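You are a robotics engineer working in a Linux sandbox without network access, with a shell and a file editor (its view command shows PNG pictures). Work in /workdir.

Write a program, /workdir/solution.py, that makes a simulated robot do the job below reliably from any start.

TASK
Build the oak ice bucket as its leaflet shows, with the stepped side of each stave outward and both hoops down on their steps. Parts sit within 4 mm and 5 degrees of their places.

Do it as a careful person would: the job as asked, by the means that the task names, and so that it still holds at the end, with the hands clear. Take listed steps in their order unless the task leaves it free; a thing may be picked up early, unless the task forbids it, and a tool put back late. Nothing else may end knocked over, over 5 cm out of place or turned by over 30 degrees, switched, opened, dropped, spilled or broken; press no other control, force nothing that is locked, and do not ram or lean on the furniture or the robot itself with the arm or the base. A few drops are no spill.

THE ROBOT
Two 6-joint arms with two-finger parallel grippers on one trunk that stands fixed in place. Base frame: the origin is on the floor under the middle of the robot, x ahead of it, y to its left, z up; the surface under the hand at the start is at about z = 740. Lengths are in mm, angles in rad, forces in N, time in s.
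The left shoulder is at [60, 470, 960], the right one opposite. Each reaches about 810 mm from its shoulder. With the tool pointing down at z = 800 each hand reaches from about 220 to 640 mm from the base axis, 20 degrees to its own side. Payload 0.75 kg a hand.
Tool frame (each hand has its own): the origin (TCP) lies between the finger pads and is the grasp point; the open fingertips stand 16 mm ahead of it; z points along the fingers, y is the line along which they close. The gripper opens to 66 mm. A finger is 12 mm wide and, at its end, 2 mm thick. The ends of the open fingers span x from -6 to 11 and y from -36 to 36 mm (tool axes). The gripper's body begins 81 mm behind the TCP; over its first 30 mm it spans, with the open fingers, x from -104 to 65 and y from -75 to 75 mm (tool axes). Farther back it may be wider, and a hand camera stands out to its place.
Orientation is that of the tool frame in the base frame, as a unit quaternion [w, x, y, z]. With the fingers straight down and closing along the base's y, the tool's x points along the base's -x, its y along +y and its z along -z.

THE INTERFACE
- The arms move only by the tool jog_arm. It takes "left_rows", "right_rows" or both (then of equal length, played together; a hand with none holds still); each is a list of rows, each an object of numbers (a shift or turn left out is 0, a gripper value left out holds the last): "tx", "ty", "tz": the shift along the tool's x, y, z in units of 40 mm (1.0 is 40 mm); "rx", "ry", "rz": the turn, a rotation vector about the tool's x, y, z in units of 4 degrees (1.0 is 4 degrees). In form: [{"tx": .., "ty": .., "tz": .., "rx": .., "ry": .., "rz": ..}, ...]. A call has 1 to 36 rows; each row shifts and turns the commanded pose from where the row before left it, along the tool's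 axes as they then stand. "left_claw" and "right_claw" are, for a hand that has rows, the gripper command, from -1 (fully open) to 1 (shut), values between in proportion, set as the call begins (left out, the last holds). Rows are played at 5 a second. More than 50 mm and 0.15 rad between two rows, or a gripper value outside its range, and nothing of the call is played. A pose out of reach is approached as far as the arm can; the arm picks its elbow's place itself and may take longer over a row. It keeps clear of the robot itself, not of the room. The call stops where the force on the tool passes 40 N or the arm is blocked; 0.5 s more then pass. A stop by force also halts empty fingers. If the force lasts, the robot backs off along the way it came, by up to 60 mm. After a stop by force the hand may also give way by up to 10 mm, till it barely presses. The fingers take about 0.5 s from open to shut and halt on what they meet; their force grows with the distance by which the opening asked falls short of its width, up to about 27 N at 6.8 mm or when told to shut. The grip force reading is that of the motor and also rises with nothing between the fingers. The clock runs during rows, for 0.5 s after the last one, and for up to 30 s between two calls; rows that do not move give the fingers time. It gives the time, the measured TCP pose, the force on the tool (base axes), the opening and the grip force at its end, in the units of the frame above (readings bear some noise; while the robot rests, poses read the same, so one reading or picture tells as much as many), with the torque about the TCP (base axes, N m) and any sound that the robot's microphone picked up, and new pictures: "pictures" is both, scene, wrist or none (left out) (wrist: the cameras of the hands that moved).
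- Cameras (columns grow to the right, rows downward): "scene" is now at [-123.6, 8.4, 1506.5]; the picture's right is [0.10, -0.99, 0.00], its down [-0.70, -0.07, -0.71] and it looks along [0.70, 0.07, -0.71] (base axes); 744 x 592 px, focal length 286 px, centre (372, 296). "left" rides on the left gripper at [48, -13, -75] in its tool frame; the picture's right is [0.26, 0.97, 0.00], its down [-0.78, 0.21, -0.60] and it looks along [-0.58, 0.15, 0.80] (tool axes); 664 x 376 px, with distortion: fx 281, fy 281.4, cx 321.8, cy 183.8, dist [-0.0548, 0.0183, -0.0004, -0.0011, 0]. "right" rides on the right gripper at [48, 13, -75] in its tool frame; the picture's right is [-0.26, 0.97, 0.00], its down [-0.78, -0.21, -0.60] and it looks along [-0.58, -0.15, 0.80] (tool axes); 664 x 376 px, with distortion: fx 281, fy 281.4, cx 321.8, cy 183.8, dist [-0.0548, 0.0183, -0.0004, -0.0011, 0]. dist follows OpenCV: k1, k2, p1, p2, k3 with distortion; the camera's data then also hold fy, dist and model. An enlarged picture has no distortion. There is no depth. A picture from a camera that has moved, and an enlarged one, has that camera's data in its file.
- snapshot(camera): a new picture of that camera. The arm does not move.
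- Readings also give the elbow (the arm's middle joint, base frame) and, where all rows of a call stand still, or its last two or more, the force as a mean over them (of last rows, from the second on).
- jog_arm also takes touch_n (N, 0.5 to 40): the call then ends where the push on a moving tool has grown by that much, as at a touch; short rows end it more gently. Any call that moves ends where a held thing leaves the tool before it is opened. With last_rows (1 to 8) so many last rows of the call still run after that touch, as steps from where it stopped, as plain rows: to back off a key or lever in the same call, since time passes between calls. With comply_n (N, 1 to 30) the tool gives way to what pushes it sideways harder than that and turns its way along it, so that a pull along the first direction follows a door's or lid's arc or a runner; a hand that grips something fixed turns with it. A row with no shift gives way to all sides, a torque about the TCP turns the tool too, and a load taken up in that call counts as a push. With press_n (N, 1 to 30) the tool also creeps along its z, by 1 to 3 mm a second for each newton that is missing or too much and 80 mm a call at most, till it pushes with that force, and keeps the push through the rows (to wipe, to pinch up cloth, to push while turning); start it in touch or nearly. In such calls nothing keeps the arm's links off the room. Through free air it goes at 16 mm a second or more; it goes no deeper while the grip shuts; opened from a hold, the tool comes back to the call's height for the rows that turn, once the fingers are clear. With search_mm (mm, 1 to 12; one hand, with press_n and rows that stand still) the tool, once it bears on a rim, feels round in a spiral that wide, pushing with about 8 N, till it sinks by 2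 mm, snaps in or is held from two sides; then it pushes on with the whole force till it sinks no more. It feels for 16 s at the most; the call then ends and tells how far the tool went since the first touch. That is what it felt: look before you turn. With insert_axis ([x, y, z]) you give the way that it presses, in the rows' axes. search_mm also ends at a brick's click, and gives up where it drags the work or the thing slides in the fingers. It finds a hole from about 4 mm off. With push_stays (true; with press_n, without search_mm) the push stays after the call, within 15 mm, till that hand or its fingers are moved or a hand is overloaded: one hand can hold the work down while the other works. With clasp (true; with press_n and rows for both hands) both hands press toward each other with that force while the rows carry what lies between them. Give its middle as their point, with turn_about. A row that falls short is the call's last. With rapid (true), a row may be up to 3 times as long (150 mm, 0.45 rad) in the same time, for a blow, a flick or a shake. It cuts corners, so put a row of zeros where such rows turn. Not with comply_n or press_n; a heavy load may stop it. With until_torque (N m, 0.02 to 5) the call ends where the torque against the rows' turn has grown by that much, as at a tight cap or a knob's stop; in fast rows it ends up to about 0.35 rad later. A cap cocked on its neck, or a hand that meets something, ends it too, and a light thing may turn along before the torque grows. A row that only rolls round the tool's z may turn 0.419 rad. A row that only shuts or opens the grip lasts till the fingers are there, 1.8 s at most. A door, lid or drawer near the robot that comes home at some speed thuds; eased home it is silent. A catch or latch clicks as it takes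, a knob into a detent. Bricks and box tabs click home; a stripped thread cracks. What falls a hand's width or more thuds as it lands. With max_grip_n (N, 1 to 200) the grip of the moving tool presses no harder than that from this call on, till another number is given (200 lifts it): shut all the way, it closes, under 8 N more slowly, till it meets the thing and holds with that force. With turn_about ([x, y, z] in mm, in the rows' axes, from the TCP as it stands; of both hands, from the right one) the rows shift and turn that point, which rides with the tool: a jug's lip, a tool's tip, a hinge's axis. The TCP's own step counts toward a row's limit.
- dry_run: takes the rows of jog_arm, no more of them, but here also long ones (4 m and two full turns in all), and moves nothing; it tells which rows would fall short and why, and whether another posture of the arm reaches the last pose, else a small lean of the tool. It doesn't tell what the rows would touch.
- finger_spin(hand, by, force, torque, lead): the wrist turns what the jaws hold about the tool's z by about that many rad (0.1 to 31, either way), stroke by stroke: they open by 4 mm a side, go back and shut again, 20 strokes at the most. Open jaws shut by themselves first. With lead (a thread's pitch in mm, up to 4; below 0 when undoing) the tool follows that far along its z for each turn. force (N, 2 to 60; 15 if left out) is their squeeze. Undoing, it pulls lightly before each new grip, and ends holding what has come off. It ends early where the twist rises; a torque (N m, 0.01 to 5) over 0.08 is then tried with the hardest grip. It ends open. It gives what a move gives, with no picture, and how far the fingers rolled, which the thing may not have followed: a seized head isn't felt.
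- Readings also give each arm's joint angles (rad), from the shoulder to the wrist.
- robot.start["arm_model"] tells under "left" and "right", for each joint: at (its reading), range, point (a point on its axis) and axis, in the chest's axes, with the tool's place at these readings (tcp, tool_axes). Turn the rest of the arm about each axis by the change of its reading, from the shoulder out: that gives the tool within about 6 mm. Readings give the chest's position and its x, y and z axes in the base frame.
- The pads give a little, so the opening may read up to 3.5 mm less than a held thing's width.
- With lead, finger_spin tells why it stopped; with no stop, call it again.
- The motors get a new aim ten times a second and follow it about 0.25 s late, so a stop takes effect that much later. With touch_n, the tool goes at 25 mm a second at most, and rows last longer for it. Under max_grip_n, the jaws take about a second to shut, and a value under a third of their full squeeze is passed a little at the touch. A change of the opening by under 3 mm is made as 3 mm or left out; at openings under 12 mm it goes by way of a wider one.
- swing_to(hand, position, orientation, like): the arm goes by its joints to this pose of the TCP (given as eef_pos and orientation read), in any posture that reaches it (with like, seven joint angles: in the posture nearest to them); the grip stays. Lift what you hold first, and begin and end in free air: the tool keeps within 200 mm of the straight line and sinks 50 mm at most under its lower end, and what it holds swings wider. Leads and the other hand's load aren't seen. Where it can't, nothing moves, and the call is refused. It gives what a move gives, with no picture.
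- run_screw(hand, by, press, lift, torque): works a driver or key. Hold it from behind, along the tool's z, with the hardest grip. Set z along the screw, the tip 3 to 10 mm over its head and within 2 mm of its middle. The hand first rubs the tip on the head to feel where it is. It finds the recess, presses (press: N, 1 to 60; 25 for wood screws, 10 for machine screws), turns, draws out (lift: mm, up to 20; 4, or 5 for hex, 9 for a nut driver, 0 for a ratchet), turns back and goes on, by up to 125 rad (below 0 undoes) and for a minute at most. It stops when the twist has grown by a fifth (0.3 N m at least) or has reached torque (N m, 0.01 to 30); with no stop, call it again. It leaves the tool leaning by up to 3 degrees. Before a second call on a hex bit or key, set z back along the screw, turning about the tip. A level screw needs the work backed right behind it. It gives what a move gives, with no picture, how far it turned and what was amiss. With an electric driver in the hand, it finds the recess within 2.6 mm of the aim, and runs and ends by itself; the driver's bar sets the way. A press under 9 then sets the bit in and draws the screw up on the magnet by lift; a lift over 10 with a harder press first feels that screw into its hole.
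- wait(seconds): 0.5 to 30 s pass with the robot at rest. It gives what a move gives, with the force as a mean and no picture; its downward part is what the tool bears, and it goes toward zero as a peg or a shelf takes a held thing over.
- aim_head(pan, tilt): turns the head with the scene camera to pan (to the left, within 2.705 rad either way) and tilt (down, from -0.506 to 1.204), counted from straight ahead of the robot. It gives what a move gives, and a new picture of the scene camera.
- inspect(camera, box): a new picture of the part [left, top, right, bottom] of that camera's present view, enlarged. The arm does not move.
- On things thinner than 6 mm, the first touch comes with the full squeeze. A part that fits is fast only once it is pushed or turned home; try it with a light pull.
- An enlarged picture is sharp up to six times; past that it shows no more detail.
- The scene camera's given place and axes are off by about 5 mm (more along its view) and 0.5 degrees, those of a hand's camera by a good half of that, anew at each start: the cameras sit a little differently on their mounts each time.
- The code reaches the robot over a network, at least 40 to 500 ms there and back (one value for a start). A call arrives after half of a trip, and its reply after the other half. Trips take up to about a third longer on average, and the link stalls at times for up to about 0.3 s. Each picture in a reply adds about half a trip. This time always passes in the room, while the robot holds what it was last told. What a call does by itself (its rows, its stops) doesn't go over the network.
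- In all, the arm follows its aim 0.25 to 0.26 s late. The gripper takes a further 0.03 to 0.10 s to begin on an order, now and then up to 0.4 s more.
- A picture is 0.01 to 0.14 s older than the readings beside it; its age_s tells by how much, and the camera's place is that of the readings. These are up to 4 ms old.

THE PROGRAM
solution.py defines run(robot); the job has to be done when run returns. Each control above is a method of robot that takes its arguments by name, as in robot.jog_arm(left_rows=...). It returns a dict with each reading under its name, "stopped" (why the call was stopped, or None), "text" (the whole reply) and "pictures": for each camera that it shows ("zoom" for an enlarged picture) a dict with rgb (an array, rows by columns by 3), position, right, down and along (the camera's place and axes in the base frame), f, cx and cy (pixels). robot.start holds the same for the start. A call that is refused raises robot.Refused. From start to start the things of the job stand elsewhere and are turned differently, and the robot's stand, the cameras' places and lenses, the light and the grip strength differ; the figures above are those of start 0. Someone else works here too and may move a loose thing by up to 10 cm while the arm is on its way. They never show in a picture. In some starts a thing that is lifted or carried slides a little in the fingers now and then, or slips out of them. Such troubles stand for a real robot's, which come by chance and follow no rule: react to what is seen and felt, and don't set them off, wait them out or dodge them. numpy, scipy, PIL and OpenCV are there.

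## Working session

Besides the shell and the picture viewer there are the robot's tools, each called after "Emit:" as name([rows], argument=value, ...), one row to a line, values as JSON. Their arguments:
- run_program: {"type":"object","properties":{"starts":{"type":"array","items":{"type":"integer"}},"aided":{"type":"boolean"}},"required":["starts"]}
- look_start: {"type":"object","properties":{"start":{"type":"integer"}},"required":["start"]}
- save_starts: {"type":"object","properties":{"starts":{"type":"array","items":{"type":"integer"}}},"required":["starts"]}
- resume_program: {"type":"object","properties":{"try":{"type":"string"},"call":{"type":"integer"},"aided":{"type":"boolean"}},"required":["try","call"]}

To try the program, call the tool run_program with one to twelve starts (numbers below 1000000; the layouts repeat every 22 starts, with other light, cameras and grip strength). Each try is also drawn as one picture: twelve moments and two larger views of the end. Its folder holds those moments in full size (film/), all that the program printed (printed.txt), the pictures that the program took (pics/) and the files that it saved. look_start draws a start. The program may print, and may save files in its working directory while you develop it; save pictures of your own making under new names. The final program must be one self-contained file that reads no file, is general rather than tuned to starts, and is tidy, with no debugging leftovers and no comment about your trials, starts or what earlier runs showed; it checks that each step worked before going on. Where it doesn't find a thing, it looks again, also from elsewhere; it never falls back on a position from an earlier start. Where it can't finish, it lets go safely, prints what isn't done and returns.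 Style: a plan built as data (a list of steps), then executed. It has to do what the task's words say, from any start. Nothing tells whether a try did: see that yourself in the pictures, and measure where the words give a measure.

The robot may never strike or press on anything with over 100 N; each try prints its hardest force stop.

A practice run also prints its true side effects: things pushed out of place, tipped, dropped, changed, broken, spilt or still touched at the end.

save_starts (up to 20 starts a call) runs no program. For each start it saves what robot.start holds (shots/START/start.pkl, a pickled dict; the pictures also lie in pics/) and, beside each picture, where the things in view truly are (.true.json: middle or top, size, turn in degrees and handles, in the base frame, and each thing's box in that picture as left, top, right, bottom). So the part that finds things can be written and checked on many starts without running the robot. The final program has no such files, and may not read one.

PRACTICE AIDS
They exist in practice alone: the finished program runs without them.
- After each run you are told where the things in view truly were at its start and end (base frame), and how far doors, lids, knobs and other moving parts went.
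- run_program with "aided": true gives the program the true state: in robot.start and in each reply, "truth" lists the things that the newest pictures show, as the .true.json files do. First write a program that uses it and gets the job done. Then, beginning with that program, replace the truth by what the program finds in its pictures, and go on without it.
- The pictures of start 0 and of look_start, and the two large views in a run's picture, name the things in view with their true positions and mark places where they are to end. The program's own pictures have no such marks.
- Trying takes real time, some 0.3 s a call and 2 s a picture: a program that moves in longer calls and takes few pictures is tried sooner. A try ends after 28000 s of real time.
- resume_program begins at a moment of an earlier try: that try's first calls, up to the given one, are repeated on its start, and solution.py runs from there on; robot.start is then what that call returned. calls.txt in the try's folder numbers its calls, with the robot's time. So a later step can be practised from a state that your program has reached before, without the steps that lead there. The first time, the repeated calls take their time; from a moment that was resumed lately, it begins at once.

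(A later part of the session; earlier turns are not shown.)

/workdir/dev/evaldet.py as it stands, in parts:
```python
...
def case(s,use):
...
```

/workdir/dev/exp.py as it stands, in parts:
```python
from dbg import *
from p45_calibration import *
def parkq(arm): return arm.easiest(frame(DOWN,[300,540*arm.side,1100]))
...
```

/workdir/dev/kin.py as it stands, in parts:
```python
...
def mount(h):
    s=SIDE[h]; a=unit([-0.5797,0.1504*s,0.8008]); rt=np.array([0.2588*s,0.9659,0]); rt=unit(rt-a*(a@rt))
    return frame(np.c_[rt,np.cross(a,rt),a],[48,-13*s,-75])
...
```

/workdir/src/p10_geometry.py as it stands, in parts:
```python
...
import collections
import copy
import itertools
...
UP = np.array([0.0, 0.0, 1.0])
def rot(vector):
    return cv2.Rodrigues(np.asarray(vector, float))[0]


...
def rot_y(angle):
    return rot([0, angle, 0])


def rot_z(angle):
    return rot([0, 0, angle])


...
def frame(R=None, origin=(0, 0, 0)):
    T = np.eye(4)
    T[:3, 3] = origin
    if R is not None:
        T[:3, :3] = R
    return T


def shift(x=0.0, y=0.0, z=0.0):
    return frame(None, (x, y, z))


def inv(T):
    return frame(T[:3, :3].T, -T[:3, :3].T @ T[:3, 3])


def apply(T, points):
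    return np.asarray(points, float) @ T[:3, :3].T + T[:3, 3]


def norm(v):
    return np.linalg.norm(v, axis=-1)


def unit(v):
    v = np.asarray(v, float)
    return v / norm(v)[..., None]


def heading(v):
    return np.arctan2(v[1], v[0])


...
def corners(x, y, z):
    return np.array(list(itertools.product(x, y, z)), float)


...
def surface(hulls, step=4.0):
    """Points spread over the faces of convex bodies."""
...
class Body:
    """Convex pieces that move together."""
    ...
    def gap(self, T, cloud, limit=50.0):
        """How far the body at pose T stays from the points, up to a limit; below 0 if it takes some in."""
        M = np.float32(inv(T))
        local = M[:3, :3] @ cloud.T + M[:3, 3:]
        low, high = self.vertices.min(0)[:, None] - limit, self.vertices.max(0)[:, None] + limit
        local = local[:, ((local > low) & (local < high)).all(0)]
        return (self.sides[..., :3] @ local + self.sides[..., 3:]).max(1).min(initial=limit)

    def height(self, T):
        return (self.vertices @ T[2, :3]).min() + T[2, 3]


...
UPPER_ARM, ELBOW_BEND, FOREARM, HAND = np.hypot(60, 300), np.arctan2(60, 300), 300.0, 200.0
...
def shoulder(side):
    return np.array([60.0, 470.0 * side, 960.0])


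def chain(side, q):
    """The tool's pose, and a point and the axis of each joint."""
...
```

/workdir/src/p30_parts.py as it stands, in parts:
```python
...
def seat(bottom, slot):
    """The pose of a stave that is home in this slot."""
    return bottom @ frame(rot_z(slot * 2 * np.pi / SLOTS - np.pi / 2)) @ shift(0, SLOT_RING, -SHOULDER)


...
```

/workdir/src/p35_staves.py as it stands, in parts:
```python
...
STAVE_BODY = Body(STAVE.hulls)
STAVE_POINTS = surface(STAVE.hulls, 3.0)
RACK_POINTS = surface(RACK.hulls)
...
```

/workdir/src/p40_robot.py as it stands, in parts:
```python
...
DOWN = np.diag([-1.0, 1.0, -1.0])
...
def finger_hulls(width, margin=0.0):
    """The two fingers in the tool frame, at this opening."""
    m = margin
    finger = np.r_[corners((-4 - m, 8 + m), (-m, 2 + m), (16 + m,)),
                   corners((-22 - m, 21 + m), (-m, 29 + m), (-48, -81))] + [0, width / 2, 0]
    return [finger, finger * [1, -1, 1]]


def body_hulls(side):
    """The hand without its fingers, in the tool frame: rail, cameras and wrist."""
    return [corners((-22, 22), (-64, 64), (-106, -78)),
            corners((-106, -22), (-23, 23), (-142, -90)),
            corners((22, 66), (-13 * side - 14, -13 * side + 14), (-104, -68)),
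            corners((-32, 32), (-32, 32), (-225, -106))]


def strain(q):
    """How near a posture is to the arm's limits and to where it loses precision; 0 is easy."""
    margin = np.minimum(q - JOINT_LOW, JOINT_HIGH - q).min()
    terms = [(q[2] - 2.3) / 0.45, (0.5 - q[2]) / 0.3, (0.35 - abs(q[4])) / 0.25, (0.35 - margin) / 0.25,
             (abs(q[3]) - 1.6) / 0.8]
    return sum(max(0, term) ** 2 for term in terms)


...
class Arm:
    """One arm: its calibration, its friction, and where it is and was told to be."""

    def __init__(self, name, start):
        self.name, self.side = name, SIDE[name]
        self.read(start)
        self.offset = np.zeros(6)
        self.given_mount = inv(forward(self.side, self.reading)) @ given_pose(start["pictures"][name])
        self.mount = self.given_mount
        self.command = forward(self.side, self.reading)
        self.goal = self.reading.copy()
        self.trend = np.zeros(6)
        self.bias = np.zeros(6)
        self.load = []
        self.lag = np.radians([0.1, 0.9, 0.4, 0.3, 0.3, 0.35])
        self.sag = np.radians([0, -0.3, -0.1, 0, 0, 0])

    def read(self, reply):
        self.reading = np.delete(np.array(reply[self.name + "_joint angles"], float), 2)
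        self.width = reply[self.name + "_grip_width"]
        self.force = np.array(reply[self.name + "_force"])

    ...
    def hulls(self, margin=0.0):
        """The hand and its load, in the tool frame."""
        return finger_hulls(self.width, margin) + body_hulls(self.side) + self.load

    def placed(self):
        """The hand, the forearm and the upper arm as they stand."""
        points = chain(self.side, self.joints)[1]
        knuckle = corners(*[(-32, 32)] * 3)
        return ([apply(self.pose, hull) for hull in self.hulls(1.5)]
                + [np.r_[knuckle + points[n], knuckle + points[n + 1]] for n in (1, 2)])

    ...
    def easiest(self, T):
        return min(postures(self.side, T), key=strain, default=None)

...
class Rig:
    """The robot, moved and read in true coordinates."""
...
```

```bash
cd /workdir; sed -i 's|(0.5 - q\[2\]) / 0.3|(0.75 - q[2]) / 0.35|' src/p40_robot.py
cat > src/p50_grips.py <<'E'
from p45_calibration import *
# ----------------------------------------------------------- choosing grips


@dataclass
class Grip:
    """A tool pose to close the fingers at, and how to come and go."""
    cost: float
    arm: Arm
    pose: np.ndarray
    opening: float
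    width: float = 8.0
    lift: np.ndarray = None

    def back(self, distance):
        return self.pose @ shift(z=-distance)


@functools.cache
def hand(side, opening):
    return Body(finger_hulls(opening) + body_hulls(side))


def near(cloud, point, radius):
    return cloud[norm(cloud - np.float32(point)) < radius]


def effort(arm, poses):
    """The worst strain at these tool poses; infinite if one is out of reach."""
    found = [arm.easiest(T) for T in poses]
    return np.inf if any(q is None for q in found) else max(map(strain, found))


def face_grip(point, angle, side):
    """Fingers on a stave's faces at this point, from the top turned by `angle` toward x.

    The hand's camera is on that side of the stave's x.
    """
    return frame(rot_y(angle) @ DOWN @ rot_z(0 if side < 0 else np.pi), point) @ shift(-2, 0, -8)


def top_grip(side, lean):
    return face_grip((0, -0.5, STAVE_HALF - 18), side * lean, side)


TENON_GRIPS = [face_grip((0, 2.5, -39), np.pi + angle, side) for angle in (0, 0.6, -0.6) for side in (1, -1)]
FLANK_GRIPS = [face_grip((0, 1, -4), angle, side) for angle in (1.4, -1.4) for side in (1, -1)]


def stave_holds(S):
    """Tool poses that pinch a stave at S by its sides or its faces, as (cost, pose, width)."""
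    for along in (0, -12, 12, -24, 24, -39, 44):
        radius = next(r for r, z in STAVE_PROFILE[1::2] if along < z)
        x, y = radius * np.sin(STAVE_WEDGE), radius * np.cos(STAVE_WEDGE) - SLOT_RING
        pinches = [(0, [(-x, y, along), (x, y, along)], ((6, 0), (3.5, 0.4), (0.5, 1.2))),
                   (1, [(0, -5, along), (0, radius - SLOT_RING, along)], ((12, 0), (6, 0.6)))]
        for axis, contacts, depths in pinches:
            contacts = apply(S, contacts)
            slope = np.arcsin(np.clip(S[2, axis], -1, 1))
            for slack in (0, 0.2, 0.4):
                if slack > abs(slope) + 0.05 or abs(slope) - slack > 0.8:
                    continue
                closing = rot_z(heading(S[:, axis])) @ rot_y(np.sign(slope) * slack - slope)[:, 0]
                for tilt, sense in itertools.product((0, 0.25, -0.25, 0.5, -0.5, 0.65, -0.65, 0.8, -0.8), (1, -1)):
                    z = rot(closing * tilt) @ unit(closing * closing[2] - UP)
                    T = frame(np.array([np.cross(sense * closing, z), sense * closing, z]).T, contacts.mean(0))
                    past = (contacts @ z).max() - contacts.mean(0) @ z
                    for depth, cost in depths:
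                        cost += (abs(along + 4) / 35) ** 2 + 2 * slack + tilt ** 2
                        yield cost, T @ shift(-2, 0, past + depth - 16), np.ptp(contacts @ closing)


def lift_way(arm, S):
    """Out of the rack's groove for a stave that stands; else up, and a little toward the arm."""
    if S[2, 2] > 0.97:
        return S[:3, 2]
    return unit(UP + 0.2 * unit((shoulder(arm.side) - S[:3, 3]) * [1, 1, 0]))


def pick_grip(arm, S, cloud, wished=(), shunned=(), limit=np.inf):
    """The cheapest grip on the stave at S that has room among the points, or None.

    `wished` are further (cost, pose, width) to choose from; `shunned` are tool poses that failed.
    """
    close, around = near(cloud, S[:3, 3], 110), near(cloud, S[:3, 3], 330)
    around = around[around[:, 2] > S[2, 3] + 15]
    both = np.r_[close, np.float32(apply(S, STAVE_POINTS))]
    lift = lift_way(arm, S)
    covered = 4.0 * (min(STAVE_BODY.gap(shift(*lift * h) @ S, close, 1) for h in (8, 18, 32)) < -1.5)
    best = None
    for cost, T, width in sorted([*wished, *stave_holds(S)], key=lambda hold: hold[0]):
        cost += covered
        if cost >= limit:
            break
        if hand(arm.side, 30).height(T) < TABLE_Z + 0.5:
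            continue
        cost += effort(arm, [T])
        cost += sum(2.0 for P in shunned if norm(T[:3, 3] - P[:3, 3]) < 15 and T[:3, 1] @ P[:3, 1] > 0.9)
        if cost >= limit or hand(arm.side, round(width)).gap(T, close, 1) < -0.5:
            continue
        cost += 0.5 * effort(arm, [T @ shift(z=-60), shift(*lift * 35) @ T])
        for spare in (16, 9) if width > 20 else (28, 14):
            body = hand(arm.side, round(width + spare))
            if cost >= limit or body.height(T) < TABLE_Z + 0.5 or body.gap(T, both, 1) < -0.3:
                continue
            fingers = min(body.gap(T @ shift(z=-back), both, 6) for back in (3, 12, 25))
            rest = min(body.gap(T @ shift(z=-back), around, 12) for back in (0, 30, 60))
            total = cost + 0.12 * (6 - fingers) ** 2 + 0.01 * (12 - rest) ** 2
            if min(fingers, rest) > 0.3 and total < limit:
                best, limit = Grip(total, arm, T, round(width + spare), width, lift), total
    return best


def free_sides(slot, filled):
    """The sides of a slot, as signs of a stave's x, where no stave stands yet."""
    return [side for side in (1, -1) if (slot - side) % SLOTS not in filled]


def seating_cost(arm, bottom, slot, filled, G):
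    """How hard it is to seat a stave that the arm holds by the grip G."""
    home, free = seat(bottom, slot), free_sides(slot, filled)
    lean = np.arccos(np.clip(-G[2, 2], -1, 1))
    camera = apply(G, arm.mount[:3, 3])
    if abs(G[1, 1]) < 0.97 or lean > 0.85 or apply(G, [0, 0, 8])[2] < 25 or abs(camera[0]) < 35:
        return np.inf
    cost = effort(arm, [shift(z=h) @ home @ G for h in (-6, 45)]) + (lean / 0.5) ** 2
    cost += 0.3 * (camera[0] * free[0] < 0) * 10 if len(free) == 1 else 0
    cost += 0 if free else 2 * (1 + home[0, 1])
    if cost < np.inf and len(free) < 2:
        beside = [apply(inv(home) @ seat(bottom, slot - side), STAVE_POINTS) for side in (1, -1) if side not in free]
        if hand(arm.side, 20).gap(G, np.float32(np.concatenate(beside)), 2) < 1:
            return np.inf
    return cost


class SlotOrder:
    """The ways to fill the bottom's slots, each next to the last, and what they cost."""

    def __init__(self, arms, bottom):
        self.arms, self.bottom = arms, bottom
        self.grips = functools.cache(self._grips)
        self.remaining = functools.cache(self._remaining)

    @staticmethod
    def next_slots(filled):
        return [slot for slot in range(SLOTS)
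                if slot not in filled and (not filled or len(free_sides(slot, filled)) < 2)]

    def _grips(self, slot, free):
        beside = {(slot - side) % SLOTS for side in (1, -1) if side not in free}
        grips = itertools.product(self.arms, free or (1, -1), (0, 0.15, 0.3, 0.45, 0.6, 0.75))
        costs = [(seating_cost(arm, self.bottom, slot, beside, top_grip(side, lean)), arm, top_grip(side, lean))
                 for arm, side, lean in grips]
        return [entry for entry in costs if entry[0] < np.inf]

    def options(self, filled):
        """Each way to seat the next stave, as (cost with all that follows, arm, slot, grip)."""
        return [(cost + self.remaining(filled | {slot}), arm, slot, G) for slot in self.next_slots(filled)
                for cost, arm, G in self.grips(slot, tuple(free_sides(slot, filled)))]

    def _remaining(self, filled):
        if len(filled) == SLOTS:
            return 0.0
        return min([1e3 + self.remaining(filled | {self.next_slots(filled)[0]})]
                   + [cost + 0.8 * (arm.name == "left") for cost, arm, *_ in self.options(filled)])


def fits_beside(giver, taker, G, opening=36):
    """Whether the taker can come to the grip G on the giver's stave, and the giver leave again."""
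    T = giver.held @ G
    theirs = surface(finger_hulls(giver.width + 16) + finger_hulls(giver.width) + body_hulls(giver.side), 8)
    ways = [T @ shift(z=-back) for back in (0, 20, 50)] + [shift(z=back) @ T for back in (20, 50)]
    return min(hand(taker.side, opening).gap(P, theirs, 10) for P in ways) > 4


TURNS = Rotation.random(700, random_state=0).as_matrix()


def meetings(giver, taker, grips, spots, onward):
    """Postures of both arms for handing a stave over, as (cost, giver's, taker's, grip), cheapest first.

    Spots are (cost, point); `onward` is where the taker goes next.
    """
    found = []
    for G, (extra, spot) in itertools.product(grips, spots):
        poses = np.tile(shift(*spot), (len(TURNS), 1, 1))
        poses[:, :3, :3] = TURNS
        tools = {giver: poses @ inv(giver.held), taker: poses @ G}
        likely = np.ones(len(TURNS), bool)
        for arm, T in tools.items():
            wrists = T[:, :3, 3] - HAND * T[:, :3, 2]
            likely &= (norm(wrists - shoulder(arm.side)) < 590) & (wrists[:, 2] > 930) & (wrists[:, 1] * arm.side > -30)
        found += [(extra, tools[giver][n], tools[taker][n], G) for n in np.nonzero(likely)[0]]
    costed = []
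    for n in np.random.default_rng(0).permutation(len(found))[:1500]:
        extra, giving, taking, G = found[n]
        p, q = giver.easiest(giving), taker.easiest(taking)
        if p is not None and q is not None:
            travel = np.abs(p - giver.goal).max() + np.abs(q - onward).max()
            costed.append((extra + 2 * (strain(p) + strain(q)) + 0.4 * travel, p, q, G))
    return sorted(costed, key=lambda entry: entry[0])
E
sed -i 's/^import copy/import copy\nimport functools/' src/p10_geometry.py
python - <<'E'
p='/workdir/src/p40_robot.py'; s=open(p).read()
s=s.replace("        self.load = []\n","        self.load, self.held = None, None\n")
s=s.replace('''        return finger_hulls(self.width, margin) + body_hulls(self.side) + self.load
''','''        load = self.load.placed(self.held) if self.load else []
        return finger_hulls(self.width, margin) + body_hulls(self.side) + load
''')
s=s.replace('''    def placed(self):
        """The hand, the forearm and the upper arm as they stand."""
        points = chain(self.side, self.joints)[1]
        knuckle = corners(*[(-32, 32)] * 3)
        return ([apply(self.pose, hull) for hull in self.hulls(1.5)]''','''    def placed(self, q=None):
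        """The hand, its load, the upper arm and the forearm, as they stand or at these joint angles."""
        tool, points, _ = chain(self.side, self.joints if q is None else q)
        knuckle = corners(*[(-32, 32)] * 3)
        return ([apply(tool, hull) for hull in self.hulls(1.5)]''')
s=s.replace('''    """One arm: its calibration, its friction, and where it is and was told to be."""''','''    """One arm: its calibration, its friction, where it is and was told to be, and its load.

    `load` is the shape in its fingers, and `held` that shape's pose in the tool frame.
    """''')
open(p,'w').write(s)
E
sed -i 's/from p45_calibration import/from p50_grips import/' dev/exp.py
cat > /tmp/l.py <<'E'
import sys,time; sys.path.insert(0,'/workdir/dev')
from exp import *
class Rb: start=pickle.load(open('/workdir/shots/16/start.pkl','rb'))
g=Rig(Rb); arms=list(g.arms.values())
for x in (350,400,440,480,520):
    out=[]
    for y in (-90,-30,30,80,120):
        t=time.time(); out.append('%6.1f'%SlotOrder(arms,frame(rot_z(.2),(x,y,766))).remaining(frozenset()))
    print(x,*out,'%.1fs'%(time.time()-t))
for x,y in ((440,40),(360,-90),(350,120)):
    o=SlotOrder(arms,frame(rot_z(.2),(x,y,766))); f=frozenset(); seq=[]
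    while len(f)<12:
        c,a,k,G=min(o.options(f),key=lambda e:e[0]+.8*(e[1].name=='left')); f|={k}; seq.append('%d%s%d'%(k,a.name[0],np.degrees(np.arccos(-G[2,2]))))
    print(x,y,seq)
from evaldet import case
for s in (0,1,2,3,5,6,7,10,16,18):
    V,R,F,J=case(s,[0,1,2]); S=[T for T,p in F if p>300]; base=[np.float32(apply(R,RACK_POINTS))]; t=time.time(); out=[]
    while S:
        best=None
        for i,T in enumerate(S):
            cloud=np.float32(np.concatenate(base+[apply(P,STAVE_POINTS) for P in S if P is not T])); bonus=-3*(T[2,2]>.9)
            gr=pick_grip(g.left,T,cloud,limit=best[0]-bonus if best else np.inf)
            if gr: best=(gr.cost+bonus,i,gr)
        if not best: break
        S.pop(best[1]); out.append('%.1f%s'%(best[2].cost,'w' if best[2].width>20 else 'f'))
    print('    ',*out,'| left:',[(T[:3,3].round().tolist(),T[:3,2].round(1).tolist(),T[2,1].round(1)) for T in S],'%.0fs'%(time.time()-t))
E
OPENBLAS_NUM_THREADS=1 python /tmp/l.py | grep -v rack
```

```text
350    0.0    1.4    3.7    5.6    8.9 0.1s
400    0.2    2.8    4.3    8.0    9.6 0.1s
440    3.2    5.0    6.4   10.6   10.2 0.1s
480    6.7    8.9   10.8   14.1   13.1 0.1s
520 1008.9 1010.1   18.3 3012.2 4008.5 0.1s
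440 40 ['0l17', '1l8', '2l0', '3l0', '4l0', '11r25', '10r17', '5r17', '9r8', '8r8', '7r0', '6r8']
360 -90 ['0r0', '1r0', '2r0', '3r0', '4r0', '5r0', '11r0', '10r0', '9r0', '8r0', '7r0', '6r0']
350 120 ['0l0', '1l0', '2l0', '3l0', '4l0', '5l0', '11l0', '10l0', '9r17', '8l0', '7l0', '6r17']
     0.0f 0.0w 0.1w 0.2w 0.9f 0.6w 1.4w 0.0w 2.1w 0.1w 2.6w | left: [] 2s
     0.0w 0.1w 0.1w 0.5w 0.6w 0.7w 0.8f 0.9w 0.5w 1.7w 0.2w | left: [] 1s
     0.0f 0.0w 0.0w 0.0f 0.1w 0.0w 0.2w 0.3w | left: [([330.0, 491.0, 743.0], [0.2, 1.0, -0.0], np.float64(-1.0)), ([328.0, 345.0, 748.0], [0.0, 1.0, -0.0], np.float64(-1.0))] 1s
     0.0w 0.9w 0.7w 0.6w 0.0w 0.9w 1.3w 1.3w 2.0w 2.0w | left: [] 2s
     0.0w 0.0w 0.0w 0.1f 0.6w 0.9w 1.2w 1.5w 1.6w 1.7w 3.1f | left: [] 2s
     0.0w 0.1w 0.0w 0.4w 0.5w 0.7w 0.7w 1.2w 0.3w 1.9w 2.0w | left: [([654.0, 99.0, 750.0], [0.3, -1.0, -0.0], np.float64(-1.0))] 2s
     0.0w 0.0w 0.0w 0.0w 0.0w 0.4w 0.9w 1.0f 0.0w 1.2w 1.3w 1.7w | left: [] 1s
     0.0w 0.0w 0.0w 0.0w 0.1w 0.5w 1.0w 0.6w 1.6w | left: [([687.0, 117.0, 749.0], [0.6, -0.8, -0.0], np.float64(-1.0))] 1s
     0.0w 0.0w 0.0w 0.0w 0.1w 0.2w 0.3w 1.3w 3.1w | left: [([634.0, 40.0, 745.0], [1.0, 0.2, 0.0], np.float64(1.0)), ([548.0, 219.0, 754.0], [-0.1, 1.0, -0.0], np.float64(1.0))] 1s
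     0.3w 0.1w 0.0w 0.0w 0.2w 0.4w 0.4w 0.6w 0.8w 1.2w 0.7w | left: [([524.0, 268.0, 759.0], [0.0, 1.0, -0.1], np.float64(-1.0))] 2s
```

```bash
cd /workdir; wc -l src/*.py dev/*.py; cat src/p10_geometry.py
```

```text
   219 src/p10_geometry.py
   330 src/p20_vision.py
   188 src/p30_parts.py
   169 src/p35_staves.py
   278 src/p40_robot.py
    70 src/p45_calibration.py
   201 src/p50_grips.py
    15 dev/cal.py
    22 dev/cal2.py
    30 dev/cal3.py
    44 dev/cal4.py
    29 dev/dbg.py
   107 dev/det.py
    18 dev/edge0.py
    21 dev/evaldet.py
    27 dev/exp.py
    51 dev/geom.py
    19 dev/geom2.py
    91 dev/kin.py
    15 dev/plotramp.py
     9 dev/show.py
     9 dev/stiff.py
    10 dev/t2.py
    15 dev/t3.py
     6 dev/t_bottom.py
   151 dev/vis.py
  2144 total
"""Builds the oak ice bucket: twelve staves, two hoops, the liner and the lid.

Lengths are in mm, angles in rad, poses are 4 x 4 matrices in the base frame.
"""
import collections
import copy
import functools
import itertools
from dataclasses import dataclass, field

import cv2
import numpy as np
from scipy.spatial import ConvexHull, cKDTree
from scipy.spatial.transform import Rotation

# ---------------------------------------------------------------- geometry

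UP = np.array([0.0, 0.0, 1.0])


def rot(vector):
    return cv2.Rodrigues(np.asarray(vector, float))[0]


def rot_x(angle):
    return rot([angle, 0, 0])


def rot_y(angle):
    return rot([0, angle, 0])


def rot_z(angle):
    return rot([0, 0, angle])


def rotvec(R):
    return Rotation.from_matrix(R).as_rotvec()


def frame(R=None, origin=(0, 0, 0)):
    T = np.eye(4)
    T[:3, 3] = origin
    if R is not None:
        T[:3, :3] = R
    return T


def shift(x=0.0, y=0.0, z=0.0):
    return frame(None, (x, y, z))


def inv(T):
    return frame(T[:3, :3].T, -T[:3, :3].T @ T[:3, 3])


def apply(T, points):
    return np.asarray(points, float) @ T[:3, :3].T + T[:3, 3]


def norm(v):
    return np.linalg.norm(v, axis=-1)


def unit(v):
    v = np.asarray(v, float)
    return v / norm(v)[..., None]


def heading(v):
    return np.arctan2(v[1], v[0])


def nudge(T, x):
    """Poses shifted by x[:3] and turned about their origins by x[3:], in base axes."""
    T = T.copy()
    T[..., :3, 3] += x[..., :3]
    T[..., :3, :3] = Rotation.from_rotvec(x[..., 3:]).as_matrix() @ T[..., :3, :3]
    return T


def difference(A, B):
    """The nudge that takes pose A to pose B."""
    return np.r_[B[:3, 3] - A[:3, 3], rotvec(B[:3, :3] @ A[:3, :3].T)]


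def between(A, B, step=12.0, turn=0.06):
    """Poses along the straight way from A (left out) to B."""
    d = difference(A, B)
    count = max(1, int(np.ceil(max(norm(d[:3]) / step, norm(d[3:]) / turn))))
    return [nudge(A, d * i / count) for i in range(1, count + 1)]


def adjust(misfits, prior, tolerances):
    """The unknowns, about as large as `prior`, that make the misfits small; outliers count little."""
    x = np.zeros(len(prior))
    for tolerance in tolerances:
        error = np.ravel(misfits(x * prior))
        J = np.array([np.ravel(misfits((x + 1e-4 * step) * prior)) - error for step in np.eye(len(x))]) / 1e-4
        weighted = J / (1 + (error / tolerance) ** 2)
        x -= np.linalg.solve(weighted @ J.T + np.eye(len(x)), weighted @ error + x)
    return x * prior


def ring(radius, z, count=48):
    angles = np.linspace(0, 2 * np.pi, count + 1)
    return np.c_[radius * np.cos(angles), radius * np.sin(angles), np.full(count + 1, z)]


def drum(centre, radius, low, high, count=12):
    return np.r_[ring(radius, low, count), ring(radius, high, count)] + [centre[0], centre[1], 0]


def corners(x, y, z):
    return np.array(list(itertools.product(x, y, z)), float)


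def sides(hull):
    """The planes that bound a convex body, as outward normal and offset."""
    planes = ConvexHull(hull).equations
    return np.float32(planes[np.unique(planes[:, :3].round(3), axis=0, return_index=True)[1]])


def surface(hulls, step=4.0):
    """Points spread over the faces of convex bodies."""
    points = []
    for hull in hulls:
        for a, b, c in hull[ConvexHull(hull).simplices]:
            count = int(max(norm(a - b), norm(b - c), norm(c - a)) / step) + 1
            i, j = np.triu_indices(count + 1)
            points.append(a + np.outer(j / count, b - a) + np.outer(i / count, c - b))
    points = np.concatenate(points)
    return np.float32(points[np.unique(np.rint(points / step), axis=0, return_index=True)[1]])


class Body:
    """Convex pieces that move together."""

    def __init__(self, hulls):
        self.vertices = np.concatenate(hulls)
        planes = [sides(hull) for hull in hulls]
        self.sides = np.array([np.resize(some, (max(map(len, planes)), 4)) for some in planes])

    def gap(self, T, cloud, limit=50.0):
        """How far the body at pose T stays from the points, up to a limit; below 0 if it takes some in."""
        M = np.float32(inv(T))
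        local = M[:3, :3] @ cloud.T + M[:3, 3:]
        low, high = self.vertices.min(0)[:, None] - limit, self.vertices.max(0)[:, None] + limit
        local = local[:, ((local > low) & (local < high)).all(0)]
        return (self.sides[..., :3] @ local + self.sides[..., 3:]).max(1).min(initial=limit)

    def height(self, T):
        return (self.vertices @ T[2, :3]).min() + T[2, 3]


# -------------------------------------------------------------- kinematics

SIDE = {"left": 1, "right": -1}
UPPER_ARM, ELBOW_BEND, FOREARM, HAND = np.hypot(60, 300), np.arctan2(60, 300), 300.0, 200.0
JOINT_LOW = np.array([-3.05, -1.81, 0.035, -3.05, -1.83, -3.05])
JOINT_HIGH = np.array([3.05, 1.22, 3.10, 3.05, 2.19, 3.05])


def shoulder(side):
    return np.array([60.0, 470.0 * side, 960.0])


def chain(side, q):
    """The tool's pose, and a point and the axis of each joint."""
    base = shoulder(side)
    R1 = rot_z(-side * q[0])
    R2 = R1 @ rot_y(q[1])
    R3 = R2 @ rot_y(q[2] - np.pi / 2)
    R4 = R3 @ rot_x(-side * q[3])
    R5 = R4 @ rot_y(q[4])
    R6 = R5 @ rot_x(-side * q[5])
    elbow = base + R2 @ [60, 0, 300]
    wrist = elbow + FOREARM * R3[:, 0]
    tool = frame(np.array([-R6[:, 2], R6[:, 1], R6[:, 0]]).T, wrist + HAND * R6[:, 0])
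    axes = [-side * R1[:, 2], R1[:, 1], R1[:, 1], -side * R3[:, 0], R4[:, 1], -side * R5[:, 0]]
    return tool, np.array([base, base, elbow, wrist, wrist, wrist]), np.array(axes)


def forward(side, q):
    return chain(side, q)[0]


def postures(side, T):
    """All joint angles, elbow up, that put the tool at T."""
    d = T[:3, 3] - HAND * T[:3, 2] - shoulder(side)
    reach = norm(d)
    if not 120 < reach < UPPER_ARM + FOREARM - 0.2:
        return []
    waist = heading(d)
    lift = (np.pi / 2 - np.arctan2(d[2], np.hypot(d[0], d[1])) - ELBOW_BEND
            - np.arccos((UPPER_ARM ** 2 + reach ** 2 - FOREARM ** 2) / (2 * UPPER_ARM * reach)))
    elbow = np.arccos((reach ** 2 - UPPER_ARM ** 2 - FOREARM ** 2) / (2 * UPPER_ARM * FOREARM)) + ELBOW_BEND
    M = (rot_z(waist) @ rot_y(lift + elbow - np.pi / 2)).T @ (T[:3, [2, 1, 0]] * [1, 1, -1])
    found = [np.array([-side * waist, lift, elbow,
                       -side * np.arctan2(flip * M[1, 0], -flip * M[2, 0]),
                       flip * np.arccos(min(1.0, max(-1.0, M[0, 0]))),
                       -side * np.arctan2(flip * M[0, 1], flip * M[0, 2])]) for flip in (1, -1)]
    return [q for q in found if (q > JOINT_LOW).all() and (q < JOINT_HIGH).all()]


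def nearest_posture(side, T, like):
    return min(postures(side, T), key=lambda q: np.abs(q - like).sum(), default=None)


def gravity_torque(side, q):
    """Rough torque of the arm's own weight about each joint, in N m."""
    tool, points, axes = chain(side, q)
    links = [(0.8, (points[1] + points[2]) / 2, 2), (0.7, (points[2] + points[3]) / 2, 3),
             (0.8, apply(tool, [-12, 0, -120]), 6)]
    torque = np.zeros(6)
    for mass, centre, count in links:
        lever = centre - points[:count]
        torque[:count] += 9.81e-3 * mass * (lever[:, 0] * axes[:count, 1] - lever[:, 1] * axes[:count, 0])
    return torque
```

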